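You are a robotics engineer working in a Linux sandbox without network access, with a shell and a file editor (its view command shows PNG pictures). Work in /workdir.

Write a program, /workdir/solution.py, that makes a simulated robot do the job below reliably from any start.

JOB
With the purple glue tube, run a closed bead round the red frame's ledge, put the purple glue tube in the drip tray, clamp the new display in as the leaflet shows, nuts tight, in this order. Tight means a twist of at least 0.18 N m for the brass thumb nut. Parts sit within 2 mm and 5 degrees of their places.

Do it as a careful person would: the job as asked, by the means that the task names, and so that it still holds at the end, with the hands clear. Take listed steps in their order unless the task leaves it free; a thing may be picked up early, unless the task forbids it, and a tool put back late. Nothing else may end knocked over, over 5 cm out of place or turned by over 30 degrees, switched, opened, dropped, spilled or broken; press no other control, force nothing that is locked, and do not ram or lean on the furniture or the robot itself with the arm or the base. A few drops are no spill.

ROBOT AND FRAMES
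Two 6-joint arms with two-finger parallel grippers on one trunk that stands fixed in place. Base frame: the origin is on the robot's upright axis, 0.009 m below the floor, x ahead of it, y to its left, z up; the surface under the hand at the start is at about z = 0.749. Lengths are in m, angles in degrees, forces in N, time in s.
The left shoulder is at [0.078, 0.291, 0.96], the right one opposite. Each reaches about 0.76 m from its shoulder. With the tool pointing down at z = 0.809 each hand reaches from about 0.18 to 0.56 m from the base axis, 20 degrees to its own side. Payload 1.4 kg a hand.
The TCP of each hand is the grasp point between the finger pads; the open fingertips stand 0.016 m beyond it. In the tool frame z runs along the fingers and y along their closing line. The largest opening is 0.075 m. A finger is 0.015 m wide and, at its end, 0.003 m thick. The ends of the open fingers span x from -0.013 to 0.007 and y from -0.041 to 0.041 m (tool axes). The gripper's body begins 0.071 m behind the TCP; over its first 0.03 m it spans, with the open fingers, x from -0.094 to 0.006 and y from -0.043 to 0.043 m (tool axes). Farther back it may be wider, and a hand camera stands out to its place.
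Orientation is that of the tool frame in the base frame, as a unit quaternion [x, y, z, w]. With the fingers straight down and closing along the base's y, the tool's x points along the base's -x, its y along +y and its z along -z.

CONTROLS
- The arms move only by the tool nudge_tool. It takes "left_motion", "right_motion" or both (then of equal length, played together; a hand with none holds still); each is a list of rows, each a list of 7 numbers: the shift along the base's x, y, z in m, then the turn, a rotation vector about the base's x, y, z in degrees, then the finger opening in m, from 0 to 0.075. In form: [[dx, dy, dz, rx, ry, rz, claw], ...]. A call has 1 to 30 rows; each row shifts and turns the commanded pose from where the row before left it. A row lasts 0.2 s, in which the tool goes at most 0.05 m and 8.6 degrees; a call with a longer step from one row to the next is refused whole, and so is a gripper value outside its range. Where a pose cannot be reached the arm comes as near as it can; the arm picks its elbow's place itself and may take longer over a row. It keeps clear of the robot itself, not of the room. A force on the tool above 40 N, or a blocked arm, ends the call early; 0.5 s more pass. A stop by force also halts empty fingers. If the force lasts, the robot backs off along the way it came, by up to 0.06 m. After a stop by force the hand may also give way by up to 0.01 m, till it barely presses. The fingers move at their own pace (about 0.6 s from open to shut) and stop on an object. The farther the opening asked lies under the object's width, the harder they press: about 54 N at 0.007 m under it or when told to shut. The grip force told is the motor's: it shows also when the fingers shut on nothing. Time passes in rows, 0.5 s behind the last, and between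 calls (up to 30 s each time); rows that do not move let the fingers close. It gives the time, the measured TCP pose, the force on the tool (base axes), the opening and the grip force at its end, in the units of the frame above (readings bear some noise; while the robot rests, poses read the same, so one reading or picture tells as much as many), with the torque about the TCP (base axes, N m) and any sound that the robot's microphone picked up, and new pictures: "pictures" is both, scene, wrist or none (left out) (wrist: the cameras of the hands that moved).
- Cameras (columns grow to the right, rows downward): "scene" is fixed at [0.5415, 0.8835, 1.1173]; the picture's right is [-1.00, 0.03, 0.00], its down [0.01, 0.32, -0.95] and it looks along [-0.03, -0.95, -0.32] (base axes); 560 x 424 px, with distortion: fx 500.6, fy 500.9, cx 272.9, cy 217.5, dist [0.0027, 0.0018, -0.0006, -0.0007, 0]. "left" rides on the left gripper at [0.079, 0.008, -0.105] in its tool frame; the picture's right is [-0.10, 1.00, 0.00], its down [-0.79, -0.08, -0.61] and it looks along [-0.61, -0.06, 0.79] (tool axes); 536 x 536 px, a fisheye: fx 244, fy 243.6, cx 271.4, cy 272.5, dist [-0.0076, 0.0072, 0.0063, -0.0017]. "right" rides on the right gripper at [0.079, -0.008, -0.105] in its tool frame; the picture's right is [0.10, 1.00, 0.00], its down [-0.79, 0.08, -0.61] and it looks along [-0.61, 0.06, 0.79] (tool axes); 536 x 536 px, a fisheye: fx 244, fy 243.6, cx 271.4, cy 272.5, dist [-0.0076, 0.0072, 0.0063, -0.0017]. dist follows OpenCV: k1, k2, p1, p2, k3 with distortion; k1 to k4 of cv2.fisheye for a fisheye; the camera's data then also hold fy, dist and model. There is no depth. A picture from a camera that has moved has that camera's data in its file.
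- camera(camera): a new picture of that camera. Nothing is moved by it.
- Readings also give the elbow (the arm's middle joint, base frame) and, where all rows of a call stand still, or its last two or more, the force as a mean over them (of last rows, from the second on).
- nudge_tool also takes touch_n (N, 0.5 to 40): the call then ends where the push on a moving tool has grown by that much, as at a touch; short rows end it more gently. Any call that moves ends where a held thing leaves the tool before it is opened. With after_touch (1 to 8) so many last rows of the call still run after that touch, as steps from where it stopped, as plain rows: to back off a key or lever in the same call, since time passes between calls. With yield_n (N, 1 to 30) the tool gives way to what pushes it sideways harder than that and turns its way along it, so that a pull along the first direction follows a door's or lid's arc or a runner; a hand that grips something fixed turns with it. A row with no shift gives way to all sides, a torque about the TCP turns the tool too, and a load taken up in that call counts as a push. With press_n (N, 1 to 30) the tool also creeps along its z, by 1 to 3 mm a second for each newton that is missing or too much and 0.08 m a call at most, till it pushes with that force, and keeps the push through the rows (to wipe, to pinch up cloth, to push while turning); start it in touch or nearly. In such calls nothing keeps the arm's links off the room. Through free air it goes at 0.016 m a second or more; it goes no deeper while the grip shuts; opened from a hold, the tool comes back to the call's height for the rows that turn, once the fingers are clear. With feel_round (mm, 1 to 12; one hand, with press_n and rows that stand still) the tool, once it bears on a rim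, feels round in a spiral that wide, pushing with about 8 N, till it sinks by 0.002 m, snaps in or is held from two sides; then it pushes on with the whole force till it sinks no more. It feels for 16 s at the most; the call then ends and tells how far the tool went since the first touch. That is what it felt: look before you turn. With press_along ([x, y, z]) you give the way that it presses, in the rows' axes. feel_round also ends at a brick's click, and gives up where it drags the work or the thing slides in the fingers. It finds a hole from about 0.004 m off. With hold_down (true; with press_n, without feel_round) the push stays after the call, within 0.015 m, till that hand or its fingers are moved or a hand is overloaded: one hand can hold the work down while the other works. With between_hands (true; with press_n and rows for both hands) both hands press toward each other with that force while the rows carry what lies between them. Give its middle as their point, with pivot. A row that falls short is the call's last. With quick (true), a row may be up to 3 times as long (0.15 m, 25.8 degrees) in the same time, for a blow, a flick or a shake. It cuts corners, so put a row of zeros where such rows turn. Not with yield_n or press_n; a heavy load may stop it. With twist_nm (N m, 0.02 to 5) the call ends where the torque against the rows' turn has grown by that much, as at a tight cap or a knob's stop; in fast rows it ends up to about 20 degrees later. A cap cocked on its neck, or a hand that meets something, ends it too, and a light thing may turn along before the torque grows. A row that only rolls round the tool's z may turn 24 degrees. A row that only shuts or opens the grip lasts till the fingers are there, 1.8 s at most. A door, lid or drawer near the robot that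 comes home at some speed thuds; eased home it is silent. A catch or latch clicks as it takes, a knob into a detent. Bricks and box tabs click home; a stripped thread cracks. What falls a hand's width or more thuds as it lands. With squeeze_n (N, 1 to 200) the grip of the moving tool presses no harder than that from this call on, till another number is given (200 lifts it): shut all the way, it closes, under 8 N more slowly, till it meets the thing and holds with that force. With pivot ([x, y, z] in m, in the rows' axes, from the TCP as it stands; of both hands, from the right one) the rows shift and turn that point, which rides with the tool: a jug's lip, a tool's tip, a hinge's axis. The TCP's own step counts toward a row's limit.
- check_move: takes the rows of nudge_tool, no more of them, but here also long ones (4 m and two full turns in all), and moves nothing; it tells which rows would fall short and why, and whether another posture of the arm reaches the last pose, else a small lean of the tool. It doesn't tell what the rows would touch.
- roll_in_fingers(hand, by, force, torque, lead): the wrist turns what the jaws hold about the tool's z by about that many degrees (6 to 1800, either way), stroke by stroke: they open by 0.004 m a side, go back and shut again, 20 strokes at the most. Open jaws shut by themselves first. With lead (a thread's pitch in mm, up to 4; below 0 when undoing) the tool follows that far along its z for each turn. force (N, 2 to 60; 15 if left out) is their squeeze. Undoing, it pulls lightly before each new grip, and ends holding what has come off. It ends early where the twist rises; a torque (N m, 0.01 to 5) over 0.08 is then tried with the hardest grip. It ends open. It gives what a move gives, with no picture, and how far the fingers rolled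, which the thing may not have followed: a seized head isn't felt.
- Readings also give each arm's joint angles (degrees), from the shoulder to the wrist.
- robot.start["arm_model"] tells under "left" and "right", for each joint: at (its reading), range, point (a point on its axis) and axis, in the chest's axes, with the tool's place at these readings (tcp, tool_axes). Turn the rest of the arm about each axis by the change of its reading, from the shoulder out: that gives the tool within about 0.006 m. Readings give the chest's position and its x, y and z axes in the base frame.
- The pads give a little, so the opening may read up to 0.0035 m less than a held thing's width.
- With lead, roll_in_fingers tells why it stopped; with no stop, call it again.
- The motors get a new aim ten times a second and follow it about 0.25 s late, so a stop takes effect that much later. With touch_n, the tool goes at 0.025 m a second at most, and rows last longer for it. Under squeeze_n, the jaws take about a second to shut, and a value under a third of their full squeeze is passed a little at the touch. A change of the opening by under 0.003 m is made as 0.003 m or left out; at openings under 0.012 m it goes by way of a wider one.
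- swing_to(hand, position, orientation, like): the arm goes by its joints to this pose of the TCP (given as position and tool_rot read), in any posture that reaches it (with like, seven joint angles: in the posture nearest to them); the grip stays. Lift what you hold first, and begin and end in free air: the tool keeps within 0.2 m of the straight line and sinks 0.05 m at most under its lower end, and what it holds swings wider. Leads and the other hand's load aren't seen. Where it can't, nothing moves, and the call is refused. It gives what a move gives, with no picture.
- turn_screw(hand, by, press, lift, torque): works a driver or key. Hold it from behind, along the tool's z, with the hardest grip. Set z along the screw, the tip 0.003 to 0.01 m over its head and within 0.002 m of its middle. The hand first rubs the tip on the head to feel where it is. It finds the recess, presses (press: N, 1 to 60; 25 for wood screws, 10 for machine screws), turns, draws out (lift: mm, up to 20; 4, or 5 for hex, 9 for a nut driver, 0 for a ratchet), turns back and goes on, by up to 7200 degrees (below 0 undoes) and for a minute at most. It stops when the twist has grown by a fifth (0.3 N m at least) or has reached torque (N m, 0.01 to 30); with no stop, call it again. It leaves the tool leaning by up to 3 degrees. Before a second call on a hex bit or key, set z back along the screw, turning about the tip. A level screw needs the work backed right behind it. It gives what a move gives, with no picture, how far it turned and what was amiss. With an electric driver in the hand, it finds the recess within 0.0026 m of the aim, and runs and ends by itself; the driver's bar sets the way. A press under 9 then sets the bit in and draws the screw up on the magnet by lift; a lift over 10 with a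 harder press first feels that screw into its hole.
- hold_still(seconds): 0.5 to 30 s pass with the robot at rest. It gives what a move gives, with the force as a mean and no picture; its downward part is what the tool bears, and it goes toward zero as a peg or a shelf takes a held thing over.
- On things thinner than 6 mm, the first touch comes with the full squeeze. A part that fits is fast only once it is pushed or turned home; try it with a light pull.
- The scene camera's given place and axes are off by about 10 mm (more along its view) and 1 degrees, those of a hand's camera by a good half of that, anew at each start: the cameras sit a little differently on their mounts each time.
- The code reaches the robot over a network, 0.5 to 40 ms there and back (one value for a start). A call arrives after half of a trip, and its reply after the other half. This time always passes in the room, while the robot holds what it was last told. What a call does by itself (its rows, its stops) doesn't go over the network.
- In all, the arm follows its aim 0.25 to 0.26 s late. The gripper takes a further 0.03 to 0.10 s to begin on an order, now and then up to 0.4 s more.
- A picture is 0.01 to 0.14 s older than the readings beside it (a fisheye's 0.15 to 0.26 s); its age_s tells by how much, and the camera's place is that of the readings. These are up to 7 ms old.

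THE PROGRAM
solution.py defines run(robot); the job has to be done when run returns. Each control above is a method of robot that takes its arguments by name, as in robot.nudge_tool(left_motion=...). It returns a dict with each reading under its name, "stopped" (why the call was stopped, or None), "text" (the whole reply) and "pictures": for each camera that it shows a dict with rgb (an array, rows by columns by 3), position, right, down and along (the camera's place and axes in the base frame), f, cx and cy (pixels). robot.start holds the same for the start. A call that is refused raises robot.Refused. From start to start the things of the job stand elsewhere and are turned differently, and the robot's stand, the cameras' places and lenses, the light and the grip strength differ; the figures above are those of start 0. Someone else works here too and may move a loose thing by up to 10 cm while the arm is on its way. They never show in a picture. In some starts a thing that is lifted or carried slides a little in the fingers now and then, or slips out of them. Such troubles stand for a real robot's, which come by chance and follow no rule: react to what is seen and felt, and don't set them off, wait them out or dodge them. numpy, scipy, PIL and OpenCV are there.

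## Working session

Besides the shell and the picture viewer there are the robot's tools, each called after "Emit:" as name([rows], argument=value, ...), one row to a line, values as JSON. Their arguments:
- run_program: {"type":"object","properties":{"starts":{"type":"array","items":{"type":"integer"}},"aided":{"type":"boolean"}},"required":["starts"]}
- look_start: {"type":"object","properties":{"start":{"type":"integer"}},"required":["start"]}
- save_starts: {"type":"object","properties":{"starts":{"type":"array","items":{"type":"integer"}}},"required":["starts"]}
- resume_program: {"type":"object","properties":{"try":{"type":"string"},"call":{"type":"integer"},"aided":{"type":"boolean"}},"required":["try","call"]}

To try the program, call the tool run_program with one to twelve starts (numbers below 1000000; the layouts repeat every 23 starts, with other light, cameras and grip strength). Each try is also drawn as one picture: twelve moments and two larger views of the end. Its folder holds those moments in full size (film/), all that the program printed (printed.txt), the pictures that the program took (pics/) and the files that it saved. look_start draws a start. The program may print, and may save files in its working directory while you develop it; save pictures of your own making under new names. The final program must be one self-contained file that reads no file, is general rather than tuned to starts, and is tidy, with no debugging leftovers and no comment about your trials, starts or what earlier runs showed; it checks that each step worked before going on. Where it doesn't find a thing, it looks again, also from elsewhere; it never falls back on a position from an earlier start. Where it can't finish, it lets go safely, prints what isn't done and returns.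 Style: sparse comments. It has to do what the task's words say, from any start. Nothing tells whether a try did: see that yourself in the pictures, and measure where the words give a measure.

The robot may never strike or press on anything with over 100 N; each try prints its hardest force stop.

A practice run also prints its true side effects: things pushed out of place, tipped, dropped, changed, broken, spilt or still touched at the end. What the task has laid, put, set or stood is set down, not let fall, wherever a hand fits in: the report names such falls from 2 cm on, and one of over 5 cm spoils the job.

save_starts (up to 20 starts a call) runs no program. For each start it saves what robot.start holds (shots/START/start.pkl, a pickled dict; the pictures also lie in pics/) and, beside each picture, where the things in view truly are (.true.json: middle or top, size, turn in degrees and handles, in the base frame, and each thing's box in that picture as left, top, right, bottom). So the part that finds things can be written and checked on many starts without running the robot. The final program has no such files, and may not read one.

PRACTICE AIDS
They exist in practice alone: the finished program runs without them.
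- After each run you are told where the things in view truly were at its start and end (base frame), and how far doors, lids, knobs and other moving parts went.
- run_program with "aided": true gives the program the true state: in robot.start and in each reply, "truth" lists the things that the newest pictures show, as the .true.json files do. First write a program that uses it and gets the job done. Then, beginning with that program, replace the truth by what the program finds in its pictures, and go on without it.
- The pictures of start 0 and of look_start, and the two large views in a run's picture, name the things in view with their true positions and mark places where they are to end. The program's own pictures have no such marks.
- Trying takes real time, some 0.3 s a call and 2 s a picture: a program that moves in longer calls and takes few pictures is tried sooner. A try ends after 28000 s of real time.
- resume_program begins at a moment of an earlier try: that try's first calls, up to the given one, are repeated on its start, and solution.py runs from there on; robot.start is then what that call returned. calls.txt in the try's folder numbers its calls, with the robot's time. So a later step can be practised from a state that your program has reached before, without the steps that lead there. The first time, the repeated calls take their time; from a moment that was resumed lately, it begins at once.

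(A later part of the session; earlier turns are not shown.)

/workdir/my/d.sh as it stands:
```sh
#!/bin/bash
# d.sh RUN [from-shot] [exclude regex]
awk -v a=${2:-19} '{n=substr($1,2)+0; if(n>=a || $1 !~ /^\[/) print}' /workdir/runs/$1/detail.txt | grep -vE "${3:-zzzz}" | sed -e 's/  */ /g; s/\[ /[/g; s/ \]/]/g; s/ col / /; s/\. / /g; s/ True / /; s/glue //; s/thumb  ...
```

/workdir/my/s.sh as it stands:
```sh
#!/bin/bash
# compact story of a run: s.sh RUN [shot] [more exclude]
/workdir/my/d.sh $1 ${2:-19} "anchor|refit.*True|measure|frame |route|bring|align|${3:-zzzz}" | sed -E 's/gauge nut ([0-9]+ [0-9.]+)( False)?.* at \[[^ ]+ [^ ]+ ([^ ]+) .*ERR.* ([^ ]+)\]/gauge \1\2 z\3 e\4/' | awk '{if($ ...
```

```bash
cd /workdir; cat src/arm.py my/dev.py my/com.py
```

```text
# ----------------------------------------------------------------- one arm

DOWN = np.diag([-1.0, 1, -1])
JOINTS = np.arange(6)


class Setback(Exception):
    """A step did not work out and may be tried again."""


def facing(azimuth, tilt=0.0, lean=0.0):
    """Tool axes: fingers down, tipped outward by tilt and sideways by lean, seen along azimuth."""
    return rot(Z * azimuth) @ rot(X * lean) @ rot(-Y * tilt) @ DOWN


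def moved(T, shift):
    return pose(T[:3, 3] + shift, T[:3, :3])


def gap(A, B, point=(0, 0, 0)):
    """Shift of a point that rides along, and turn, that lead from pose A to pose B."""
    return np.r_[apply(B, point) - apply(A, point), rotvec(B @ inv(A))]


def between(A, B, share):
    step = gap(A, B) * share
    return pose(A[:3, 3] + step[:3], rot(step[3:]) @ A[:3, :3])


def line(A, B, stride):
    step = gap(A, B)
    count = max(1, math.ceil(max(norm(step[:3]) / stride, norm(step[3:]) / rad(5))))
    return [between(A, B, (k + 1) / count) for k in range(count)]


class Friction:
    """Running estimate of each joint's dead band: its middle, its half width and the kick that just moves it."""

    USUAL = rad([[0, -0.15, -0.2, -0.05, 0, 0], [0.6, 1.15, 0.9, 0.9, 0.7, 0.5], [0.5, 1.3, 0.9, 0.4, 0.5, 0.4]])
    DOUBT = rad([[0.15, 0.3, 0.35, 0.45, 0.2, 0.2], [0.1, 0.25, 0.2, 0.1, 0.1, 0.08], [0.2, 0.5, 0.4, 0.2, 0.15, 0.15]])
    JITTER = rad([0.2, 0.25, 0.25, 0.27, 0.2, 0.2])
    REST = rad([0.35, 0.7, 0.5, 0.5, 0.35, 0.3])
    YIELD = np.array([0.45, 0.65, 0.58, 0.45, 0.42, 0.36])
    PASSED = 0.65
    # A kick would fling the arm across the free play of its first joint.
    KICKED = JOINTS > 0

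    def __init__(self):
        self.state = self.USUAL.copy()
        self.wide = np.einsum("kj,kl->jkl", self.DOUBT ** 2, np.eye(3))
        self.cover = self.wide.copy()
        self.burden = np.zeros(6)

    @property
    def middle(self):
        return self.state[0] + self.burden

    def forget(self, share):
        share = min(share, 1)
        self.cover += share * (self.wide - self.cover)
        self.state[1:] += 0.4 * share * (self.USUAL - self.state)[1:]

    def learn(self, slopes, surprise, used, noise):
        H = np.array(slopes).T
        spread = np.einsum("jkl,jl->jk", self.cover, H)
        gain = spread / ((spread * H).sum(1) + noise ** 2)[:, None] * used[:, None]
        self.state += gain.T * np.clip(surprise, -rad(1.2), rad(1.2))
        self.cover -= np.einsum("jk,jl->jkl", gain, spread)
        self.forget(0.02)

    def lead(self, change):
        return self.middle + self.state[1] * np.clip(change / rad(0.12), -1, 1)

    def held(self, lag, went, wanted, rough=1.0):
        way = np.sign(np.where(abs(went) > rad(0.1), went, wanted))
        surprise = lag - self.middle - way * self.state[1]
        stuck = (abs(went) <= rad(0.1)) & (surprise * way > 0)
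        self.learn([way * way, way, 0 * way], surprise + stuck * way * self.JITTER / 2,
                   stuck | (abs(went) > rad(0.1)), self.JITTER * rough)

    def kick(self, change):
        way = np.sign(change) * self.KICKED
        rest = np.where(self.KICKED, self.middle + way * self.REST, change + self.lead(change))
        return rest, way * np.clip(self.state[2] + abs(change) / self.YIELD, 0, rad(4))

    def kicked(self, went, wanted):
        way = np.sign(wanted)
        surprise = (wanted - went) * way / self.YIELD + (went * way < rad(0.03)) * self.JITTER / 2
        self.learn([way / self.PASSED, 0 * way, way * way], surprise, way != 0, self.JITTER * 1.3)


def sighting(view, fit, shift=0.0, turn=0.0):
    """A landmark's pose in the camera's frame, with the matrix that whitens its errors."""
    seen = inv(view.pose) @ fit.pose
    lever = np.eye(6)
    lever[:3, 3:] = np.cross(np.eye(3), inv(seen)[:3, 3])
    cover = 2 * fit.cover + lever * np.repeat([shift, turn], 3) ** 2 @ lever.T
    return view.q, seen, np.linalg.inv(np.linalg.cholesky(cover))


def sag(q):
    lift, fore, hand = np.cumsum(q[1:4])
    fore, level = math.cos(fore - 0.24), math.cos(hand)
    return rad([0, 0.22 * math.sin(lift) + 0.14 * fore + 0.04 * level, 0.43 * fore + 0.12 * level,
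                0.73 * level, -0.62 * math.sin(q[4]) * math.sin(hand), 0])


class Arm:
    """Commands one soft arm in joint space and keeps track of where its tool truly is."""

    PLAY = rad(0.16)
    STIFFNESS = np.array([80, 80, 80, 40, 10, 10])
    # Joint offsets, shift and tilt of the foot, length of the upper arm.
    USUAL = np.r_[np.zeros(10), rad(-0.95), 0]
    DOUBT = np.r_[rad([2, 0.3, 0.4, 3.5, 1.5, 3]), 0.025, 0.025, 0.02, rad([0.3, 0.3]), 0.002]

    def __init__(self, robot, side):
        start = robot.start
        self.robot, self.side = robot, side
        self.chain, self.true = Chain(side, start), Chain(side, start)
        self.adjust(self.USUAL)
        self.local = np.zeros(6)
        self.q = self.chain.joints(start)
        self.log = []  #DEV
        self.claw = OPEN
        self.load = None
        self.friction = Friction()
        self.note(start)
        self.aim = self.read
        self.sightings = []
        self.lens = View(start["pictures"][side])
        self.mount = self.lens.pose = find_mount(self.lens, side, self.read, self.opening)

    def note(self, reply):
        self.reply = reply
        self.opening = reply[self.side + "_opening"]
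        self.read = pose(reply[self.side + "_position"], Rotation.from_quat(reply[self.side + "_tool_rot"]).as_matrix())
        q = self.chain.joints(reply)
        weight = np.repeat([7.0, 0.9], 3)
        J = self.jacobian(q) * weight[:, None]
        q = q + np.linalg.solve(J.T @ J + np.eye(6), J.T @ (weight * gap(self.chain.forward(q), self.read)))
        self.play = q[0] - self.PLAY, q[0] + self.PLAY
        q[0] = np.clip(self.q[0], *self.play)
        self.q = q
        self.friction.burden = J[2] / weight[2] / self.STIFFNESS * (self.load.weight if self.load else 0)

    def jacobian(self, q, point=(0, 0, 0)):
        T = self.chain.forward(q)
        return np.stack([gap(T, self.chain.forward(q + 1e-5 * d), point) / 1e-5 for d in np.eye(6)], 1)

    def adjust(self, errors):
        self.errors = errors
        self.true.UPPER = Chain.UPPER + errors[11]
        self.base = pose(self.chain.foot + errors[6:9], rot([*errors[9:11], 0])) @ pose(-self.chain.foot)

    def place(self, q):
        return self.base @ self.true.forward(q + self.errors[:6] + self.local + sag(q))

    @property
    def tool(self):
        return self.place(self.q)

    def solve(self, T):
        q = self.true.inverse(inv(self.base) @ T)
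        if q is None:
            return None
        q = q - self.errors[:6] - self.local
        q = q - sag(q)
        return q if (q > Chain.LOW).all() and (q < Chain.HIGH).all() else None

    def reach(self, T):
        q = self.solve(T)
        if q is None:
            raise Setback(f"the {self.side} arm does not reach there")
        return q

    def bearing(self, point):
        x, y = (point - self.chain.foot)[:2]
        return math.atan2(y, x)

    def misfit(self, sighting, mark, change=0):
        q, seen, whiten = sighting
        return whiten @ gap(np.eye(4), inv(mark) @ self.place(q + change) @ self.mount @ seen)

    def calibrate(self, mark):
        """Fit the arm's errors to all sightings of a landmark."""
        def residuals(x):
            self.adjust(self.USUAL + x * self.DOUBT)
            return np.concatenate([x, *(self.misfit(sighting, mark) for sighting in self.sightings)])

        self.local = np.zeros(6)
        residuals(least_squares(residuals, (self.errors - self.USUAL) / self.DOUBT, loss="soft_l1", f_scale=3).x)

    def pin(self, sighting, mark):
        """Take up what is left of the arm's error in this posture."""
        def residuals(change):
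            return np.r_[self.misfit(sighting, mark, change), (self.local + change) / rad(0.25)]

        change = least_squares(residuals, np.zeros(6), x_scale=0.01).x
        slack = (JOINTS == 0) * (np.clip(self.q[0] + change[0], *self.play) - self.q[0])
        self.q, self.local = self.q + slack, self.local + change - slack

    def send(self, path, **options):
        for row in range(0, len(path), 30):
            rows = []
            for q in path[row:row + 30]:
                T = self.chain.forward(q)
                step = gap(self.aim, T)
                rows.append([*step[:3].tolist(), *deg(step[3:]).tolist(), float(self.claw)])
                self.aim = T
            reply = self.robot.nudge_tool(**{self.side + "_motion": rows}, **options)
            self.note(reply)
            self.log.append((np.array(path[row:row + 30]), self.claw, {k: v for k, v in reply.items() if k.startswith(self.side) or k == "clock"}, self.q))  #DEV
            [print("   >>", x) for x in reply["text"].split("\n") if "joints allow" not in x and (":" not in x[:24] or "reach" in x or not x.startswith(("clock", "left", "right", "chest")))]  #DEV
            short = reply["stopped"] or "out of reach" in reply["text"]
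            try:
                self.feel_load()
            finally:
                if short:
                    self.rejoin()
            if short:
                raise Setback(f"a move of the {self.side} arm was cut short ({reply['stopped'] or 'out of reach'})")

    def feel_load(self):
        thing = self.load
        if thing:
            thing.pose = self.tool @ thing.hold
            if self.opening < thing.width - 0.009 or "left the tool" in str(self.reply["stopped"]):
                self.load, thing.lost = None, True
                raise Setback(f"the {thing.name} slipped out of the fingers")

    def rejoin(self):
        """Make the commanded pose known again after a move was cut short."""
        self.aim = self.read
        with contextlib.suppress(self.robot.Refused):
            self.note(self.robot.swing_to(hand=self.side, position=self.reply[self.side + "_position"],
                                          orientation=self.reply[self.side + "_tool_rot"],
                                          like=self.reply[self.side + "_joint angles"]))

    def aimed(self):
        return self.chain.inverse(self.aim)

    def steps(self, a, b, speed=1.0):
        poses = [self.chain.forward(a + (b - a) * t) for t in np.linspace(0, 1, 9)]
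        gaps = np.array([gap(A, B) for A, B in zip(poses, poses[1:])])
        count = math.ceil(8 * max(norm(gaps[:, :3], axis=1).max() / 0.04, norm(gaps[:, 3:], axis=1).max() / rad(8)) / speed + 1e-6)
        return [a + (b - a) * (k + 1) / count for k in range(count)]

    def follow(self, commands, speed=1.0, rest=1, **options):
        path = [self.aimed()]
        for q in commands:
            path += self.steps(path[-1], q, speed)
        self.send(path[1:] + path[-1:] * rest, **options)

    def trace(self, path, free=True, **options):
        """Run through joint positions, each command led by the friction band."""
        before = self.q
        changes = np.diff([before, *path], axis=0)
        far = abs(changes).sum(0).max()
        options.setdefault("rest", 1 if far < rad(4) else 3)
        self.follow([q + self.friction.lead(change * min(len(path), 3)) for q, change in zip(path, changes)], **options)
        self.friction.forget(far / rad(60))
        if free:
            went = self.q - before if len(path) == 1 else changes[-1]
            self.friction.held(self.aimed() - self.q, went, changes[-1], 1 if far < rad(4) else 1.6)

    def catch_up(self, q):
        """Lift the tool the rest of the way where friction has left it short of a posture."""
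        for _ in range(3):
            if self.place(q)[2, 3] - self.tool[2, 3] > 0.006:
                self.follow([np.clip(self.aimed() + q - self.q, Chain.LOW - 0.04, Chain.HIGH + 0.04)])

    def glide(self, T, speed=0.04, **options):
        self.trace([self.reach(P) for P in line(self.tool, T, 0.2 * speed)], **options)

    def grip(self, opening, rows=4, **options):
        self.claw = opening
        self.follow([self.q + self.friction.middle], rest=rows - 1, **options)

    def clasp(self, force, width=0.0):
        for _ in range(8):
            before = self.opening
            self.grip(0, 4, squeeze_n=force)
            if before - self.opening < 0.0005 or self.opening < width:
                return

    def pulse(self, change, free=True):
        before = self.q
        rest, kick = self.friction.kick(change)
        self.follow([before + rest, before + rest + kick, before + rest], 1.2)
        if free:
            went, kicked = self.q - before, Friction.KICKED
            self.friction.kicked(went, change * kicked)
            self.friction.held(self.aimed() - self.q, went * ~kicked, change * ~kicked, 0.6)
        self.log[-1] += (change,)  #DEV

    def twist(self, point):
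        """The torque on the tool about the upright through a point."""
        return (self.reply[self.side + "_moment"] + np.cross(self.tool[:3, 3] - point, self.reply[self.side + "_contact_force"]))[2]

    def miss(self, T, point, within):
        """How far the tool is off T, in units of the tolerances (mm and degrees)."""
        return gap(self.tool, T, point) / metric(within)

    def settle(self, T, point=(0, 0, 0), within=(1, 1, 1, 1.5, 1.5, 1.5), tries=12, free=True):
        """Kick the joints over their friction in small pulses till the tool is at T."""
        scatter = rad([0.09, 0.13, 0.14, 0.13, 0.07, 0.07])
        for left in range(tries, -1, -1):
            error = self.miss(T, point, within)
            if norm(error.reshape(2, 3), axis=1).max() < 1:
                return True
            if not left:
                return False
            J = self.jacobian(self.q, point) / metric(within)[:, None]
            plans = []
            for mask in range(1, 64):
                used = (mask >> JOINTS) & 1 > 0
                change = np.zeros(6)
                change[used] = np.linalg.lstsq(J[:, used], error, rcond=None)[0]
                plans.append((norm(error - J @ change) ** 2 + 0.3 * norm(J * scatter * used) ** 2, change))
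            change = min(plans, key=first)[1]
            self.pulse(change * min(1, rad(0.9) / abs(change).max()), free)

    def ease(self, T, point=(0, 0, 0), within=(1, 1, 1, 1.5, 1.5, 1.5), stride=0.004, free=True):
        for P in line(self.tool, T, stride)[:-1]:
            self.settle(P, point, np.multiply(within, 1.5), 3, free)
        return self.settle(T, point, within, 12 if free else 4, free)

    def look(self):
        for _ in range(4):
            before = self.q
            self.note(self.robot.hold_still(seconds=0.5))
            if abs(self.q - before).max() < rad(0.1):
                break
        self.feel_load()
        reply = self.robot.camera(camera=self.side)
        view = View(reply["pictures"][self.side])
        view.q, view.pose = self.q, self.tool @ self.mount
        self.truth = reply.get("truth"); DEV.shots += 1  #DEV
        self.log.append(("look", self.q, self.opening, view.pose, DEV.shots, self.truth, self.load and self.load.pose))  #DEV
        return view.without(self.tool, gripper_solids(self.opening))
import time,sys,os
START=int((os.getcwd().split('start')+['-1'])[1])
np.set_printoptions(precision=1,suppress=True,linewidth=170)
class DEV:
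    shots=0;tries=3;job=None;f=None
    @staticmethod
    def say(*a):
        if DEV.f is None: DEV.f=open('detail.txt','w')
        _print(f'[{DEV.shots}]',*a,file=DEV.f,flush=True)
    @staticmethod
    def tell(job,what,thing,fit,ref=None):
        ref=thing.pose if ref is None else ref
        rel=gap(np.eye(4),inv(job.press.pose)@fit.pose)/metric(np.ones(6))
        DEV.say(what,thing.name,fit.count,f'{fit.support:.2f}',fit.good,'d',gap(ref,fit.pose)/metric(np.ones(6)),'at',rel,'col',np.round(np.percentile(getattr(thing,'shares',[]),[25,50])*100) if len(getattr(thing,'shares',[])) else '',DEV.err(job,thing,fit.pose))
    @staticmethod
    def err(job,thing,T):
        key={'glue tube':('purple',.0765),'display':('new display',.0015),'rubber pad':('rubber',.004),'press plate':('clear',.0172),'thumb nut':('nut',.007),'drip tray':('drip tray',.009)}.get(thing.name)
        a=max(job.arms,key=lambda a:a.reply['clock']);tr=getattr(a,'truth',None) or []
        if not key or getattr(job,'true',None) is None: return ''
        p=apply(inv(job.press.pose)@T,Z*key[1])
        c=[apply(inv(job.true),t['centre']) for t in tr if key[0] in t['name'] and 'centre' in t]
        return 'ERR '+str(min((p-x for x in c),key=norm)*1000) if c else ''
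_print=print
def print(*a):
    DEV.say(*a)
    if VERBOSE or str(a[0]).startswith(('Not done',)): _print(*a)
def run(robot):
    if FROM:
        job=pload(f'/workdir/runs/{FROM}.pkl');DEV.shots=job.shots
        for a in job.arms: a.robot=robot
    else:
        job=Job(robot);job.k=0
        if globals().get('SHORT'): job.dry=[0,1,30,31]
        if 'truth' in robot.start:
            f=[t for t in robot.start['truth'] if t['name']=='red frame'][0];job.true=pose(np.array(f['centre'])-[0,0,.004],rot(Z*rad(f['yaw']+180)))
    line_=[]
    if START in globals().get('DROP',{}):
        dose=Job.dose;job.dry=list(range(DROP[START]-1,DROP[START]+8));done=[]
        def drop(self,arm,station,yaw):
            if station==DROP[START] and not done:
                done.append(1);arm.load=None;arm.grip(.04,4);self.tube.lost=True;raise Setback('test drop')
            dose(self,arm,station,yaw)
        Job.dose=drop;globals()['LAST']=2
    if globals().get('SHORT'): Job.gaps=lambda *a:[]
    try:
        if 'EXP' in globals(): return EXP(job)
        for k,(name,step) in enumerate(job.steps()):
            if k<job.k or k in SKIP: continue
            if k>LAST: break
            ok=job.attempt(step);t=max(a.reply['clock'] for a in job.arms)
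            line_.append(f'{k}:{t:.1f}');DEV.say('== step',k,name,ok,t,'cpu',round(time.process_time()))
            if not ok: print('Not done:',name);break
            job.k=k+1;job.shots=DEV.shots;pdump(job,f's{k}.pkl')
        else:
            for a in job.arms: job.park(a)
    except Exception as e:
        import traceback;DEV.say(traceback.format_exc());_print('CRASH',repr(e)[:80])
    finally:
        pdump(job,'end.pkl');_print(' '.join(line_),'pics',DEV.shots,'cpu',round(time.process_time()))
import pickle,sys
sys.path.insert(0,'/workdir/my')
from plot import *
from mont import mont
for f in ['kin','cam','fit','grip','arm','press','tube','parts','scan','things','plan','look','hands','job']: exec(open(f'/workdir/src/{f}.py').read())
exec(open('/workdir/my/pk.py').read())
np.set_printoptions(precision=2,suppress=True,linewidth=170)
def ortho(v,T,w,h,res,z=0,how=cv2.INTER_CUBIC):
    # T: object->camera ; columns = -y, rows = -x
    yy,xx=np.meshgrid(-np.arange(-w/2,w/2+res/2,res),-np.arange(-h/2,h/2+res/2,res))
    return np.clip(v.sample(v.rgb,v.project(apply(T,np.stack([xx,yy,xx*0+z],-1))),how),0,255)
def load6(s):
    st,L=pickle.load(open(f'/workdir/runs/006_start{s}/log.pkl','rb'))
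    V=[]
    for side in L:
        for l in L[side]:
            if l[0]=='view':
                v=View(l[2]['pictures'][side]);v.side=side;v.o=l[2];v.cmd=l[1];V.append(v)
    tr={t['name']:t for t in st['truth']}
    return st,V,tr
def draw(v,T,edges=None,m=None,s=3,box=None,gain=1.0,flip=True,pts=None):
    if edges is not None and m is None: m=Match(v,T,edges,2)
    if callable(edges): edges=edges(inv(T)[:3,3])
    uv=np.zeros((0,2))
    if edges is not None:
        eye=inv(T)[:3,3];facing=((eye-edges['at'])*edges['out']).sum(1)>0
        uv=v.project(apply(T,edges['at']-np.outer(edges['drop']*facing,Z)))
    uv2=v.project(apply(T,pts)) if pts is not None else np.zeros((0,2))
    if box is None: box=(0,0,v.rgb.shape[1],v.rgb.shape[0])
    elif np.isscalar(box):
        a=np.r_[uv,uv2];c=(a.min(0)+a.max(0))/2;x0,y0=np.clip(c-box/2,0,np.array(v.rgb.shape[1::-1])-box).astype(int);box=(x0,y0,x0+box,y0+box)
    x0,y0,x1,y1=box
    im=v.rgb*gain
    im=im+(v.usable==0)[...,None]*np.array([0,0,25],np.float32)
    im=cv2.resize(im[y0:y1,x0:x1],None,fx=s,fy=s,interpolation=cv2.INTER_CUBIC).clip(0,255).astype(np.uint8)
    def dot(p,c,r=1): cv2.circle(im,tuple(int(a) for a in ((p-[x0,y0]+.5)*s-.5)*16),int(r*13),c,-1,cv2.LINE_AA,4)
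    good=np.zeros(len(uv),bool)
    if m is not None and len(m.found)==len(uv): good[m.found]=abs(m.errors(T))<.9
    for p,g in zip(uv,good): dot(p,(0,255,255) if g else (255,0,255))
    for p in uv2: dot(p,(255,255,0),1.5)
    return im[::-1,::-1].copy() if flip and v.fisheye else im
def nominal(side):
    s=1 if side=='left' else -1
    A=np.array([[-.0977*s,.9952,0],[-.7872,-.0772*s,-.612],[-.609,-.0598*s,.791]]).T
    return pose((.0795,.0078*s,-.105),rot(rotvec(A)))
def toolpose(o,side): return pose(o[side+'_position'],Rotation.from_quat(o[side+'_tool_rot']).as_matrix())
def mounts(st): return {s:find_mount(View(st['pictures'][s]),s,toolpose(st,s),st[s+'_opening'])[0] for s in['left','right']}
def balance(v):
    c=np.median(v.rgb[455:490,255:290].reshape(-1,3),0);c=v.rgb[455:490,255:290].reshape(-1,3).mean(0)
    v.rgb=v.rgb*(c.mean()/c).astype(np.float32);return c
def loadrun(name,f='log.pkl'):
    st,d,r=pload(f'/workdir/runs/{name}/{f}')
    V={}
    for side in d:
        V[side]=[]
        for l in d[side]['log']:
            if isinstance(l[0],str):
                v=View(l[-1]['pictures'][side]);v.q,v.aim,v.tool,v.opening=l[1:5];v.H=d[side]['mount'];v.C=v.tool@v.H;v.truth=l[-1].get('truth');v.side=side
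                hide(v,inv(v.H),gripper_solids(v.opening));V[side].append(v)
    return st,d,r,V
def locate(v,press,edges=None,wide=True):
    f=max((Fit([(v,v.C)],PRESS_EDGES if edges is None else edges,press@pose(d),(20,20,20,5,5,5),(16,8,4,2),press) for d in [(0,0,0),(0,.015,0),(0,-.015,0),(.012,0,0),(-.012,0,0)][:5 if wide else 1]),key=lambda f:f.count)
    v.P=inv(f.pose)@v.C;v.fit=f
    return v.P
def side_ortho(v,T,w,z0,z1,res):
    # T object->camera; plane through the object's z axis facing the camera
    e=inv(T)[:3,3];u=unit(np.cross(Z,e))
    a,z=np.meshgrid(np.arange(-w/2,w/2+res/2,res),np.arange(z1,z0-res/2,-res))
    im=np.clip(v.sample(v.rgb,v.project(apply(T,a[...,None]*u+z[...,None]*Z)),cv2.INTER_CUBIC),0,255)
    return im
def grid(im,x0,y0,res,step=.005,sx=1,sy=-1):
    im=np.ascontiguousarray(im.clip(0,255).astype(np.uint8));h,w=im.shape[:2]
    for k in range(-200,200):
        x=int(round((k*step-x0)/res*sx));y=int(round((k*step-y0)/res*sy))
        if 0<=x<w: im[::6,x]=(0,255,255);cv2.putText(im,'%g'%round(k*step*1000),(x-6,h-4),0,.35,(255,255,0))
        if 0<=y<h: im[y,::6]=(0,255,255);cv2.putText(im,'%g'%round(k*step*1000),(0,y-2),0,.35,(255,255,0))
    return im
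from scipy.spatial import cKDTree
def curve(v,T,edges):
    eye=inv(T)[:3,3]
    if callable(edges): edges=edges(eye)
    facing=((eye-edges['at'])*edges['out']).sum(1)>0
    P=edges['at']-np.outer(edges['drop']*facing,Z);uv=v.project(apply(T,P))
    al=unit(v.project(apply(T,P+1e-4*edges['along']))-uv+1e-12);n=al[:,::-1]*[1,-1]
    n*=np.where((n*(v.project(apply(T,P+1e-4*edges['out']))-uv)).sum(1)<0,-1,1)[:,None]
    return uv,n
def tune(model,N,groups,spread,sig=1.0,rounds=3):
    # groups: list of [sights,pose]; model(P) with attribute access
    K=list(N);g0=np.array([N[k] for k in K],float);g=g0.copy();mk=lambda g:model(type('P',(),dict(zip(K,g))))
    sc=np.r_[np.array(spread[:3])*1e-3,rad(spread[3:])];pri=[G[1] for G in groups]
    for it in range(rounds):
        E=mk(g);Es=[mk(g+.05*d) for d in np.eye(len(g))];H=np.eye(len(g))/sig**2;b=(g-g0)/sig**2;al=[]
        for G,p0 in zip(groups,pri):
            f=Fit(G[0],E,G[1],spread,(3,2),p0);G[1]=f.pose
            def err(E,T):
                r=[]
                for v,m in zip(G[0],f.matches):
                    C=v.pose
                    if not len(m.pixels): continue
                    uv,n=curve(v,inv(C)@T,E);k=cKDTree(np.c_[uv,n*3]).query(np.c_[m.view.project(apply(inv(C)@f.pose,m.points)),m.normal*3])[1];r.append(((uv[k]-m.pixels)*n[k]).sum(1))
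                return np.concatenate(r)
            e=err(E,f.pose);w=np.concatenate([m.weight for m in f.matches])/(1+(e/.6)**2)**2/.5**2;al.append(e)
            Jg=np.stack([(err(x,f.pose)-e)/.05 for x in Es],1).clip(-6,6);Jp=np.stack([(err(E,f.pose@pose(d[:3]*sc[:3]*1e-3,rot(d[3:]*sc[3:]*1e-3)))-e)/1e-3 for d in np.eye(6)],1)
            A=np.linalg.inv(Jp.T@(Jp*w[:,None])+np.eye(6));B=Jg.T@(Jp*w[:,None])
            H+=Jg.T@(Jg*w[:,None])-B@A@B.T;b+=Jg.T@(w*e)
        g=g-np.linalg.solve(H,b);e=np.concatenate(al);print('tune',it,len(e),np.median(abs(e)))
    s=np.sqrt(np.diag(np.linalg.inv(H)));print(', '.join(f'{k}={x:.2f}' for k,x in zip(K,g)),'\n sig',s)
    return mk(g)
def cal6(s):
    import os
    st,V,tr=load6(s);fn=f'/tmp/cal6_{s}.pkl'
    f=tr['red frame'];press=pose(np.array(f['centre'])-[0,0,.004],rot(Z*rad(f['yaw']+180)))
    if os.path.exists(fn): H,Cs=pickle.load(open(fn,'rb'))
    else: H,Cs=mounts(st),None
    for v in V: v.H=H[v.side];hide(v,inv(v.H),gripper_solids(v.o[v.side+'_opening']))
    if Cs is None:
        for side in H:
            ch=Chain(side,st);off=np.zeros(6);seen=[];W=[v for v in V if v.side==side]
            for v in W:
                v.q=ch.joints(v.o);v.C=ch.forward(v.q+off)@v.H;locate(v,press,wide=len(seen)<4)
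                v.ok=v.fit.support>.6 and v.fit.count>150
                if v.ok:
                    seen.append((v.q,v.P@inv(v.H)))
                    off=least_squares(lambda x:np.r_[np.ravel([gap(ch.forward(q+x),press@T)/np.repeat([.001,rad(.25)],3) for q,T in seen]),x/rad(2)],off,loss='soft_l1').x
            for v in W: v.C=ch.forward(v.q+off)@v.H
            print(s,side,len(seen),deg(off))
        Cs=[v.C for v in V];pickle.dump((H,Cs),open(fn,'wb'))
    for v,C in zip(V,Cs): v.C=C
    return st,V,tr,press

def load30(s):
    st,d,r=pload(f'/workdir/runs/030_start{s}/log.pkl');V=[];tr={t['name']:t for t in st['truth']}
    ch={k:Chain(k,st) for k in d}
    for side,tag,q,op,p,t in r['data']:
        v=View(p);v.side,v.tag,v.q,v.H,v.chain=side,tag,q,d[side]['mount'],ch[side];hide(v,inv(v.H),gripper_solids(op));v.pose=v.chain.forward(q)@v.H;V.append(v)
        for x in t: tr[x['name']]=x
    nuts=[t for t in st['truth'] if 'nut' in t['name']]
    return V,tr,nuts,r['press']

class Fake: pass
def cal30(s):
    """calibrated views of run 030 in the true frame"""
    import os
    st,d,r=pload(f'/workdir/runs/030_start{s}/log.pkl');V,tr,nuts,press=load30(s);fn=f'/tmp/arms30_{s}.pkl'
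    if os.path.exists(fn): A=pload(fn)
    else:
        rb=Fake();rb.start=st;A={k:Arm(rb,k) for k in d}
        for v in V:
            f=max([Fit([v],PRESS_EDGES,T,(20,20,30,6,6,5),(12,6,3,2)) for T in scan([v],PRESS_EDGES,.752,rad(np.arange(-20,21,5)),2)],key=lambda f:f.count)
            if f.support>.8 and f.count>150: A[v.side].sightings.append(sighting(v,f,.0005,rad(.08)))
        for a in A.values(): a.calibrate(press);a.robot=None;a.reply=None;print(np.mean([a.misfit(x,press)**2 for x in a.sightings]).round(2),end=' ')
        pdump(A,fn)
    for v in V: v.pose=A[v.side].place(v.q)@v.H
    return V,tr,nuts,press,A
def mosaic(V,c,w,h,res,z,R=np.eye(3),p=2):
    yy,xx=np.meshgrid(-np.arange(-w/2,w/2+res/2,res),-np.arange(-h/2,h/2+res/2,res));P=np.stack([xx,yy,xx*0],-1)@R.T+[c[0],c[1],z];t=0;W=1e-9
    for v in V:
        uv=v.pixel(P);k=(v.sees(uv)*sharpness(v,P)**p)[...,None];t=t+v.sample(v.rgb,uv,cv2.INTER_CUBIC)*k;W=W+k
    return (t/W).clip(0,255).astype(np.uint8)
def show(im,name='m0'): cv2.imwrite(f'/workdir/my/{name}.png',np.ascontiguousarray(np.asarray(im).clip(0,255).astype(np.uint8)[...,::-1]))
class DEV:
    shots=0;tries=3
    say=staticmethod(lambda *a:None);tell=staticmethod(lambda *a:None)
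class Run:
    """a recorded try: job (end state or snapshot) and its pictures by shot number"""
    def __init__(s,name,snap='end'):
        import glob
        s.dir=glob.glob(f'/workdir/runs/{name}')[0];s.job=pload(f'{s.dir}/end.pkl');s.looks={}
        for a in s.job.arms:
            for l in a.log:
                if isinstance(l[0],str): s.looks[l[4]]=(a,l)
        s.files=sorted((f for f in glob.glob(s.dir+'/pics/*.png') if not os.path.basename(f).startswith('000_') and 'scene' not in f),key=lambda f:int(os.path.basename(f).split('_')[0]))
        s.first=max(s.looks)-len(s.files)+1
        if snap!='end': s.job=pload(f'{s.dir}/{snap}.pkl')
    def view(s,n,fresh=False):
        import json
        a,l=s.looks[n];f=s.files[n-s.first];d=json.load(open(f[:-3]+'json'));d['rgb']=cv2.imread(f)[...,::-1]
        v=View(d);v.q,v.arm,v.opening,v.truth,v.load=l[1],a,l[2],l[5],l[6]
        v.pose=l[7] if len(l)>7 else l[3]
        if fresh:
            loc=a.local;a.local=loc*0;v.pose=a.place(v.q)@a.mount;a.local=loc
        v.tool=v.pose@inv(a.mount)
        return v.without(v.tool,gripper_solids(l[2]))
    def true(s,name,n=None):
        out={}
        for k in ([n] if n else sorted(s.looks)):
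            for t in s.looks[k][1][5] or []:
                if name in t['name']: out[tuple(np.round(t['centre'],2))]=(apply(s.job.press.pose@inv(s.job.true),t['centre']),t)
        return list(out.values())
def crop(v,T,edges=None,box=100,s=3,pts=None,gain=1.):
    return draw(v,inv(v.pose)@T,edges,box=box,s=s,pts=pts if edges is not None or pts is not None else np.zeros((1,3)),gain=gain)
def tile(ims,cols):
    h=max(i.shape[0] for i in ims);w=max(i.shape[1] for i in ims);ims=[np.pad(i,((0,h-i.shape[0]),(0,w-i.shape[1]),(0,0))) for i in ims]
    ims+=[ims[0]*0]*(-len(ims)%cols);return np.vstack([np.hstack(ims[k:k+cols]) for k in range(0,len(ims),cols)])
```

```bash
cd /workdir; my/s.sh 041_start18 30 "dose" | head -70
```

```text
[42] == step 1 the bead of 307.2 cpu 24
[42] choose tube left cost 26.7 q False
[42] tray cost 1.5 [-76.9 -8.6 16.4] [-6 62 -13 -7 -11 -87.]
[45] patch [7.6 20.4 -1.6]
[45] == step 2 the tube into the drip tray 344.2 cpu 24
[45] choose display left cost 2.6 q [-11 37 16 33 -33 83.]
[48] gripped display 0.0669 29.8
[64] rim 82 [26 44.9 54.4 128.1 221.9] [99] [-35.5 87.6 195.2 -100.1 6.5 189.8]
[64] choose pad left cost 2.2 q [-9 61 -31 62 -35 86.]
[67] gripped pad 0.0532 19.5
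[77] check pad [-0.7 -3.2 -0.1 0 -0.3 -0.1]
[77] Setback: the pad does not sit right.
[77] choose pad right cost 1.9 q [28 56 -25 50 18 -53.]
[80] gripped pad 0.0535 18.3
[92] check pad [0.5 -2.9 -0.1 -1 0.4 0.1]
[92] Setback: the pad does not sit right.
[92] choose pad right cost 1.9 q [28 58 -28 53 18 -53.]
[95] gripped pad 0.0550 20.0
[103] check pad [0.1 -0.6 2.3 -0.1 4.2 0.]
[103] Setback: the pad does not sit right.
[103] choose pad right cost 2.1 q [26 58 -28 54 25 -54.]
[106] gripped pad 0.0537 19.8
[114] check pad [-0.1 -1.6 2 -0.5 4.3 -0.1]
[114] Setback: the pad does not sit right.
[114] == step 4 the pad onto the display False 960.8 cpu 50
[114] Not done: the pad onto the display
```

```bash
cd /workdir; cat src/press.py src/parts.py src/fit.py
```

```text
# --------------------------------------------------------------- the press

LEDGE_Z = 0.00593
TABLE_Z = -0.012
STUDS = np.array([[x, y, 0.035] for x, y in ((0.05, 0.066), (-0.05, -0.066), (0.05, -0.066), (-0.05, 0.066))])
PIN = np.r_[circle(2.95, -32, count=16), circle(2.95, -1, count=16), circle(2.1, 0, count=16)] * MM


def patch(xs, ys):
    return box(xs, ys, [LEDGE_Z / MM])[[3, 1, 0, 2]] * MM


BASE_EDGES = np.concatenate([
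    loop(rounded(65.63, 111.45) * MM, np.array([-0.5, 0.65, -0.5]), drop=0.0009, spacing=0.0035),
    strand(np.array([[8.74, 87.74, 0], [0, 98.04, 0], [-8.74, 87.74, 0]]) * MM, None, -RED, spacing=0.0026)])
RIM = loop(rounded(35.07, 77.89, 6.83, 7.94) * MM, RED, kind=RIDGE, spacing=0.0035)
FRAME_EDGES = np.concatenate([
    RIM,
    loop(patch((-28.84, 28.8), (-56.83, -9.15)), LIGHT, spacing=0.0026),
    strand(patch((14.14, 27.55), (-70.21, -57.34))[[1, 2, 3, 0]], None, LIGHT, spacing=0.003),
    strand(patch((-28.5, -10.58), (3.6, 31.47))[[2, 3, 0, 1]], None, LIGHT, spacing=0.0026)])
PRESS_EDGES = np.concatenate([BASE_EDGES, FRAME_EDGES])


def stud_edges(eye, above=0.005, studs=STUDS):
    edges = np.concatenate([outline(PIN + stud, eye, LIGHT, kind=EITHER) for stud in studs])
    return edges[edges["at"][:, 2] > above]


# --------------------------------------------------------------- the parts

def drum(*rows, centre=(0, 0)):
    return np.concatenate([circle(radius, z, centre) for z, radius in rows]) * MM


ORANGE = np.array([0.8, -0.3, -0.5])
BRASS = np.array([0.9, -0.1, -0.8])
DISPLAY_SOLID = np.r_[rounded(34, 76.5, 0, 8), rounded(34, 76.5, 3, 8)] * MM
DISPLAY_EDGES = np.concatenate([
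    loop(rounded(33.86, 76.43, 3, 7.94) * MM, (1, 0, 0), drop=0.0025, spacing=0.003),
    loop(np.array([[11, 57.86, 3], [0, 70.56, 3], [-11, 57.86, 3]]) * MM, -RED)])
PAD_SOLID = box((-28, 28), (-72, 72), (0, 8)) * MM
PAD_EDGES = loop(rounded(27.83, 71.83, 8) * MM, -ORANGE, drop=0.0075, spacing=0.003)
SHEET = box((-62, 62), (-84, 84), (0, 8)) * MM
KNOB = drum((17.6, 12.1), (19.6, 14.8), (32.4, 14.8), (34.4, 13))
SHEET_EDGES = np.concatenate([loop(rounded(61.9, 83.8, 8) * MM, LIGHT, kind=EITHER, drop=0.0075, spacing=0.003),
                              *(loop(circle(0.00386, 0.008, stud), LIGHT, kind=EITHER) for stud in STUDS)])
NUT_SOLID = drum((3.7, 12.2), (4.7, 12.55), (13, 12.55), (14, 12.25))
NUT_HUB = drum((0.2, 7), (3.7, 7))
NUT_FACES = [np.concatenate([loop(circle(0.01235, rim), -BRASS, spacing=0.0015), loop(circle(0.0029, hole), BRASS, spacing=0.001)])
             for rim, hole in ((0.004, 0), (0.0137, 0.014))]


def plate_edges(eye):
    return np.concatenate([SHEET_EDGES, outline(KNOB, eye, LIGHT)])


def nut_edges(eye):
    steep = unit(eye - 0.009 * Z)[2]
    wall, hub = outline(NUT_SOLID, eye, -BRASS), outline(NUT_HUB, eye, -BRASS, spacing=0.001)
    behind = (wall["at"][:, 2] - 0.009) * np.sign(steep) < 0.003
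    head = np.concatenate([NUT_FACES[int(steep > 0)], wall[behind & (abs(steep) < 0.85)]])
    if abs(steep) > 0.5:
        return head
    beside = (abs(head["at"] @ unit(np.cross(Z, eye))) > 0.006) | (head["at"][:, 2] > 0.005)
    return np.concatenate([head[beside], hub[hub["at"][:, 2] < 0.001]])


TRAY_EDGES = loop(rounded(109.8, 42.3, 17, 12) * MM, np.array([-0.7, 0.85, -0.5]), spacing=0.005)
STAND_FOOT = drum((0, 35), (4, 35))
STAND_CUP = drum((5, 19.5), (62, 19.5))


def stand_edges(eye):
    cup = outline(STAND_CUP, eye, GREEN, spacing=0.003)
    return np.concatenate([outline(STAND_FOOT, eye, GREEN, spacing=0.003), cup[abs(cup["at"][:, 2] - 0.045) < 0.016],
                           loop(circle(0.017, 0.062), LIGHT, spacing=0.003)])


# ------------------------------------------------------------ edge fitting

LIGHT = np.array([0.33, 0.34, 0.33])
GREEN = np.array([-0.6, 1.0, -0.4])
RED = np.array([1.0, -0.6, -0.4])
WARM = np.array([1.0, 0.0, -1.0])
STEP, RIDGE, EITHER = range(3)
EDGE = np.dtype([("at", float, 3), ("along", float, 3), ("out", float, 3),
                 ("tint", float, 3), ("kind", int), ("drop", float)])


def strand(points, out, tint, kind=STEP, drop=0.0, spacing=0.002):
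    """Edge samples along a polyline; tint is the colour that grows toward out.

    Where the wall under the edge faces the camera, the outline lies lower by drop."""
    points = np.asarray(points, float)
    legs = np.diff(points, axis=0)
    marks = np.r_[0, np.cumsum(norm(legs, axis=1))]
    count = max(1, round(marks[-1] / spacing))
    stations = (np.arange(count) + 0.5) * marks[-1] / count
    leg = np.searchsorted(marks, stations) - 1
    edges = np.zeros(count, EDGE)
    edges["along"] = unit(legs[leg])
    edges["at"] = points[leg] + edges["along"] * (stations - marks[leg])[:, None]
    edges["out"] = np.cross(edges["along"], Z) if out is None else out
    edges["tint"], edges["kind"], edges["drop"] = tint, kind, drop
    return edges


def loop(points, tint, **style):
    return strand([*points, points[0]], None, tint, **style)


def rounded(half_x, half_y, z=0.0, radius=0.0, centre=(0, 0)):
    points = []
    for k, (sx, sy) in enumerate([(1, 1), (-1, 1), (-1, -1), (1, -1)]):
        for a in (k + np.linspace(0, 1, 5 if radius else 1)) * np.pi / 2:
            points.append([centre[0] + sx * (half_x - radius) + radius * math.cos(a),
                           centre[1] + sy * (half_y - radius) + radius * math.sin(a), z])
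    return np.array(points)


def circle(radius, z=0.0, centre=(0, 0), count=32):
    a = np.arange(count) * 2 * np.pi / count
    return np.c_[centre[0] + radius * np.cos(a), centre[1] + radius * np.sin(a), np.full(count, z)]


def outline(solid, eye, tint, **style):
    """Edge samples along the silhouette of a convex solid, seen from eye."""
    ahead = unit(solid.mean(0) - eye)
    right = unit(np.cross(ahead, [0.01, 0.02, 1]))
    rays = solid - eye
    flat = np.c_[rays @ right, rays @ np.cross(ahead, right)] / (rays @ ahead)[:, None]
    hull = solid[cv2.convexHull(flat.astype(np.float32), returnPoints=False).ravel()]
    edges = loop(hull, tint, **style)
    edges["out"] = unit(np.cross(edges["along"], edges["at"] - eye))
    return edges


def toward(edges, eye, least=0.25):
    return edges[(unit((eye - edges["at"]) * [1, 1, 0]) * edges["out"]).sum(1) > least]


class Match:
    """Where the edges of a model at pose T (in the camera's frame) show in a picture."""

    def __init__(self, view, T, edges, reach, least=1.2):
        eye = inv(T)[:3, 3]
        if callable(edges):
            edges = edges(eye)
        facing = ((eye - edges["at"]) * edges["out"]).sum(1) > 0
        points = edges["at"] - np.outer(edges["drop"] * facing, Z)
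        uv = view.project(apply(T, points))
        along = unit(view.project(apply(T, points + 1e-4 * edges["along"])) - uv + 1e-12)
        normal = along[:, ::-1] * [1, -1]
        outward = view.project(apply(T, points + 1e-4 * edges["out"])) - uv
        normal *= np.where((normal * outward).sum(1) < 0, -1, 1)[:, None]
        offsets = np.arange(-reach - 3, reach + 3.1, 0.5)
        scan = uv[:, None] + normal[:, None] * offsets[:, None]
        colour = sum(view.sample(view.rgb, scan + k * along[:, None]) for k in (-1.2, 0, 1.2)) / 3
        profile = (colour * edges["tint"][:, None]).sum(2)
        slope = 2 * ndimage.gaussian_filter1d(profile, 1.6, order=1, mode="nearest")
        crest = -4 * ndimage.gaussian_filter1d(profile - profile.mean(1, keepdims=True), 2.4, order=2, mode="nearest")
        change = 1.2 * norm(ndimage.gaussian_filter1d(colour, 1.6, axis=1, order=1, mode="nearest"), axis=2)
        response = np.choose(edges["kind"][:, None], [slope, crest, change])
        before, middle, after = response[:, :-2], response[:, 1:-1], response[:, 2:]
        peak = (middle >= before) & (middle > after) & (middle > least) & (abs(offsets[1:-1]) <= reach)
        peak &= view.sees(scan[:, 1:-1])
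        score = np.where(peak, np.sqrt(abs(middle)) * np.exp(-0.5 * (offsets[1:-1] / reach) ** 2), 0)
        pick = np.arange(len(edges)), score.argmax(1)
        shift = 0.25 * (before[pick] - after[pick]) / np.minimum(before[pick] - 2 * middle[pick] + after[pick], -1e-6)
        self.view = view
        self.visible = view.sees(uv)
        self.found = self.visible & (score[pick] > 0)
        self.points, self.normal = points[self.found], normal[self.found]
        self.pixels = (uv + normal * (offsets[1:-1][pick[1]] + shift)[:, None])[self.found]
        self.weight = np.minimum(1, middle[pick][self.found] / (3 * least))

    def errors(self, T):
        return ((self.view.project(apply(T, self.points)) - self.pixels) * self.normal).sum(1)


class Fit:
    """Pose of a model fitted to edges in one or more views.

    spread holds the prior's sigmas: three shifts (mm) and three turns (degrees) in the model's axes."""

    NOISE = 0.8

    def __init__(self, views, edges, guess, spread, reaches=(6, 3, 2), prior=None):
        prior = guess if prior is None else prior
        scale = metric(spread)
        offset = inv(prior) @ guess
        x = np.r_[offset[:3, 3], rotvec(offset)] / scale
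        eyes = [inv(view.pose) for view in views]

        def placed(x):
            return prior @ pose(x[:3] * scale[:3], rot(x[3:] * scale[3:]))

        def errors(x):
            T = placed(x)
            return np.concatenate([m.errors(eye @ T) for m, eye in zip(self.matches, eyes)])

        for reach in reaches:
            self.matches = [Match(view, eye @ placed(x), edges, reach) for view, eye in zip(views, eyes)]
            trust = np.concatenate([m.weight for m in self.matches]) / self.NOISE ** 2
            for width in (1.0, 0.5, 0.3, 0.2):
                e = errors(x)
                J = np.stack([(errors(x + 1e-3 * d) - e) / 1e-3 for d in np.eye(6)], 1)
                w = trust / (1 + (e / (width * reach + 0.2)) ** 2) ** 2
                H = J.T @ (J * w[:, None]) + np.eye(6)
                x = x - np.linalg.solve(H, J.T @ (w * e) + x)
        e = errors(x)
        self.pose = placed(x)
        self.cover = np.linalg.inv(H) * np.outer(scale, scale)
        self.count = int((abs(e) < 0.9).sum())
        self.support = self.count / max(1, sum(m.visible.sum() for m in self.matches))


def shifted(edges, T):
    edges = edges.copy()
    edges["at"] = apply(T, edges["at"])
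    for name in ("along", "out"):
        edges[name] = edges[name] @ T[:3, :3].T
    return edges
```

```bash
cd /workdir; my/d.sh 041_start18 45 "dose" | awk '{n=substr($1,2)+0; if(n<=77) print}' | cut -c1-150; cat my/lg.py | head -30
```

```text
[45] patch [7.6 20.4 -1.6]
[45] == step 2 the tube into the drip tray 344.2 cpu 24
[45] choose display left cost 2.6 q [-11 37 16 33 -33 83.]
[46] refit display 159 0.99 d [0.7 1 0.6 -0.7 -0.3 -0.6] at [-78.2 206.6 -0.9 -0.2 0.3 2.8] [129 133.] ERR [1 -1.3 -1.4]
[47] refit display 143 0.84 d [-0.3 -0.6 -0.1 0.1 -0.7 -0.] at [-78.4 206 -0.9 -0 -0.4 2.8] [141 142.] ERR [0.7 -1.9 -1.4]
[47] refit display 301 0.91 d [0.2 0.4 0.2 0.1 0.7 0.1] at [-78.3 206.4 -0.8 -0 0.3 2.9] [134 140.] ERR [0.9 -1.5 -1.3]
[48] refit display 143 0.84 d [-0.2 -0.2 -0 -0.1 -0.5 -0.1] at [-78.4 206.1 -0.8 -0.1 -0.2 2.8] [145 145.] ERR [0.7 -1.8 -1.3]
[48] gripped display 0.0669 29.8
[48] bring cost 1.2 [-33 60 -30 43 -30 60.]
[48] route left spare -1
[49] anchor right 235 0.90 [-1.8 0.5 -1.1]
[50] anchor left 187 0.78 [-0.5 1.1 -0.3]
[50] measure2 display 257 0.86 d [0.1 0.2 0.4 -0 -0.3 0.] at [2 -0.4 27.2 -0.2 -0.7 0.1] [131 140.] ERR [-0 -0.6 -0.3]
[50] frame 72 0.90 [-0.2 -0.4 -0.1]
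[51] anchor right 238 0.87 [0 -0.1 -0.]
[52] anchor left 194 0.83 [0.2 0.1 0.2]
[52] measure4 display 267 0.90 d [0 0.1 -0 0 0.1 0.] at [0.7 0.1 18.5 -0.1 -0.3 0.1] [133 141.] ERR [-0.3 0 -0.]
[52] frame 45 0.94 [-0.5 -0.4 -0.]
[53] anchor right 215 0.85 [0 0.1 0.1]
[54] anchor left 180 0.80 [-0.4 -0.1 -0.8]
[54] measure6 display 246 0.84 d [-0 0.1 0 0 -0 -0.] at [-0.7 -0.7 10.1 -0.3 0.3 -0.2] [131 141.] ERR [-0.7 -0.7 -0.4]
[54] frame 20 0.57 [-0.5 -0.4 -0.]
[54] align [0.5 0.5 1.3 0.5 -0.3 0.4]
[55] anchor right 215 0.86 [0 0 0.]
[56] anchor left 177 0.79 [-0.2 0 -0.3]
[56] measure8 display 242 0.83 d [-0 0 0 -0 -0 -0.] at [-0.8 -0.4 10 -0.3 0.4 0.1] [130 137.] ERR [0.2 -0.3 -0.5]
[56] frame 21 0.64 [-0.5 -0.4 -0.]
[56] align [0.7 -0 1.3 0.4 -0.4 -0.4]
[57] anchor right 225 0.86 [-0 -0.1 0.]
[58] anchor left 184 0.81 [0 0.1 0.4]
[58] measure8 display 241 0.83 d [0 0.1 0 0 0 -0.] at [-0.5 -0.2 12.1 -0.1 0.4 -0.] [132 140.] ERR [-0.5 -0.2 -0.4]
[58] frame 42 0.93 [-0.6 -0.5 0.]
[58] align [-0.2 -0.5 -1.3 0.1 -0.4 0.3]
[59] anchor right 212 0.83 [0 0.1 0.]
[60] anchor left 187 0.82 [0 0.1 -0.5]
[60] measure8 display 237 0.80 d [-0 0.1 0 -0 -0.1 -0.] at [-0.6 -0.2 9.9 -0.1 0.4 -0.1] [130 140.] ERR [-0.6 -0.2 -0.6]
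[60] frame 21 0.51 [-0.6 -0.5 0.]
[60] align [-0.1 -0.5 1.5 0.1 -0.4 0.4]
[61] anchor right 213 0.84 [-0 0 0.]
[62] anchor left 179 0.79 [-0 -0 0.2]
[62] measure8 display 240 0.82 d [-0 0 0 -0 -0 -0.] at [-0.5 -0.4 10.6 -0.2 0.4 0.1] [132 139.] ERR [-0.5 -0.4 0.1]
[62] frame 22 0.51 [-0.6 -0.5 0.]
[62] align [-0.2 -0.2 0.6 0.2 -0.4 -0.]
[63] anchor left 378 0.85 [-1 0.7 -0.6]
[64] anchor left 361 0.81 [0.3 -0.4 -0.4]
[64] frame 250 1.00 [-0.3 -0.3 -0.]
[64] refit display 283 0.83 d [0 -0.4 -0.1 0.1 0.1 0.3] at [-0.2 -0.7 4.9 0.1 0.1 0.3] [133 135.] ERR [-0.2 -0.7 0.4]
[64] rim 82 [26 44.9 54.4 128.1 221.9] [99] [-35.5 87.6 195.2 -100.1 6.5 189.8]
[64] == step 3 the display into the frame 459.8 cpu 32
[64] choose pad left cost 2.2 q [-9 61 -31 62 -35 86.]
[65] refit pad 120 0.96 d [0.3 -0.1 0.4 -0.2 -2.6 0.1] at [25.4 212.4 2.4 -0.3 1.5 2.8] [90 93.] ERR [-0.4 -0.5 1.4]
[66] refit pad 133 1.00 d [0.8 0.2 -1.8 -0 -1.1 0.1] at [26.1 212.7 0.6 -0.2 0.4 2.9] [89 91.] ERR [0.2 -0.2 -0.4]
[66] refit pad 258 1.00 d [0.2 0.1 0.4 0.1 0 0.1] at [26.3 212.9 1 -0.1 0.4 3.] [90 92.] ERR [0.4 0 0.]
[67] refit pad 132 0.99 d [0.1 -0.1 -0.1 -0.1 -0.3 -0.1] at [26.4 212.8 0.9 -0.2 0.1 2.9] [83 89.] ERR [0.5 -0.1 -0.1]
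[67] gripped pad 0.0532 19.5
[67] bring cost 1.4 [-33 59 -29 42 -30 60.]
[68] anchor right 265 0.91 [-0.4 0.2 -0.4]
[69] anchor left 219 0.83 [-0.1 0.1 0.6]
[69] measure2 pad 173 0.81 d [0.7 4.8 -1.2 -0.3 0.3 -0.] at [-0.4 3.9 25.7 -0.5 0.4 0.1] [88 91.] ERR [-0.4 3.9 -2.3]
[70] anchor right 278 0.91 [-0 -0.1 -0.2]
[71] anchor left 195 0.81 [0.3 0.5 -0.2]
[71] measure4 pad 175 0.81 d [0 -0.4 0 0.3 1 -0.] at [-1.4 0.4 13.7 0.3 1.4 -0.2] [88 90.] ERR [0.4 3.5 -2.3]
[72] anchor right 279 0.92 [0 0.1 -0.]
[73] anchor left 225 0.80 [0.2 0.2 -0.6]
[73] measure6 pad 168 0.80 d [-0 -0.2 -0 0 -0.2 0.] at [-0.1 -0.3 8.4 -0 0.6 -0.] [89 91.] ERR [-0.4 3.7 -2.6]
[73] align [-0.2 0.2 1.4 -0.1 -0.5 0.]
[74] anchor right 276 0.91 [0 -0 0.]
[75] anchor left 210 0.76 [-0.4 0.1 -0.4]
[75] measure8 pad 166 0.80 d [-0 -0 -0 -0 -0.3 -0.] at [-0.6 -0 9.1 0.1 0.4 -0.2] [90 90.] ERR [0.1 3 -1.9]
[75] align [0.9 -0.3 0.5 -0.2 -0.3 0.2]
[76] anchor left 287 0.87 [-0 0.1 -0.4]
[77] anchor right 344 0.91 [0 -0 -0.]
[77] refit pad 244 0.92 d [-1.1 -3.1 -0.1 -0 -0.3 -0.1] at [-0.9 -3.4 7.4 0 -0.3 -0.1] [88 92.] ERR [-0.2 -0.3 -0.6]
[77] check pad [-0.7 -3.2 -0.1 0 -0.3 -0.1]
[77] Setback: the pad does not sit right.
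[77] choose pad right cost 1.9 q [28 56 -25 50 18 -53.]
from com import *
R=Run(sys.argv[1]);j=R.job;a=j.arms[int(sys.argv[2])];t0,t1=map(float,sys.argv[3:5]);s=a.side;np.set_printoptions(precision=1)
for l in a.log:
    if isinstance(l[0],str):
        if 't' in dir() and t0<=t<=t1: print('  look',l[4])
    else:
        r=l[2];t=r['clock']
        if t0<=t<=t1: print(t,len(l[0]),'op %.1f'%(r[s+'_opening']*1000),r[s+'_finger_force'],apply(inv(j.press.pose),a.place(l[3])[:3,3])*1000,'F',r[s+'_contact_force'],'M',r[s+'_moment'] if len(sys.argv)>5 else '','P'*(len(l)>4))
```

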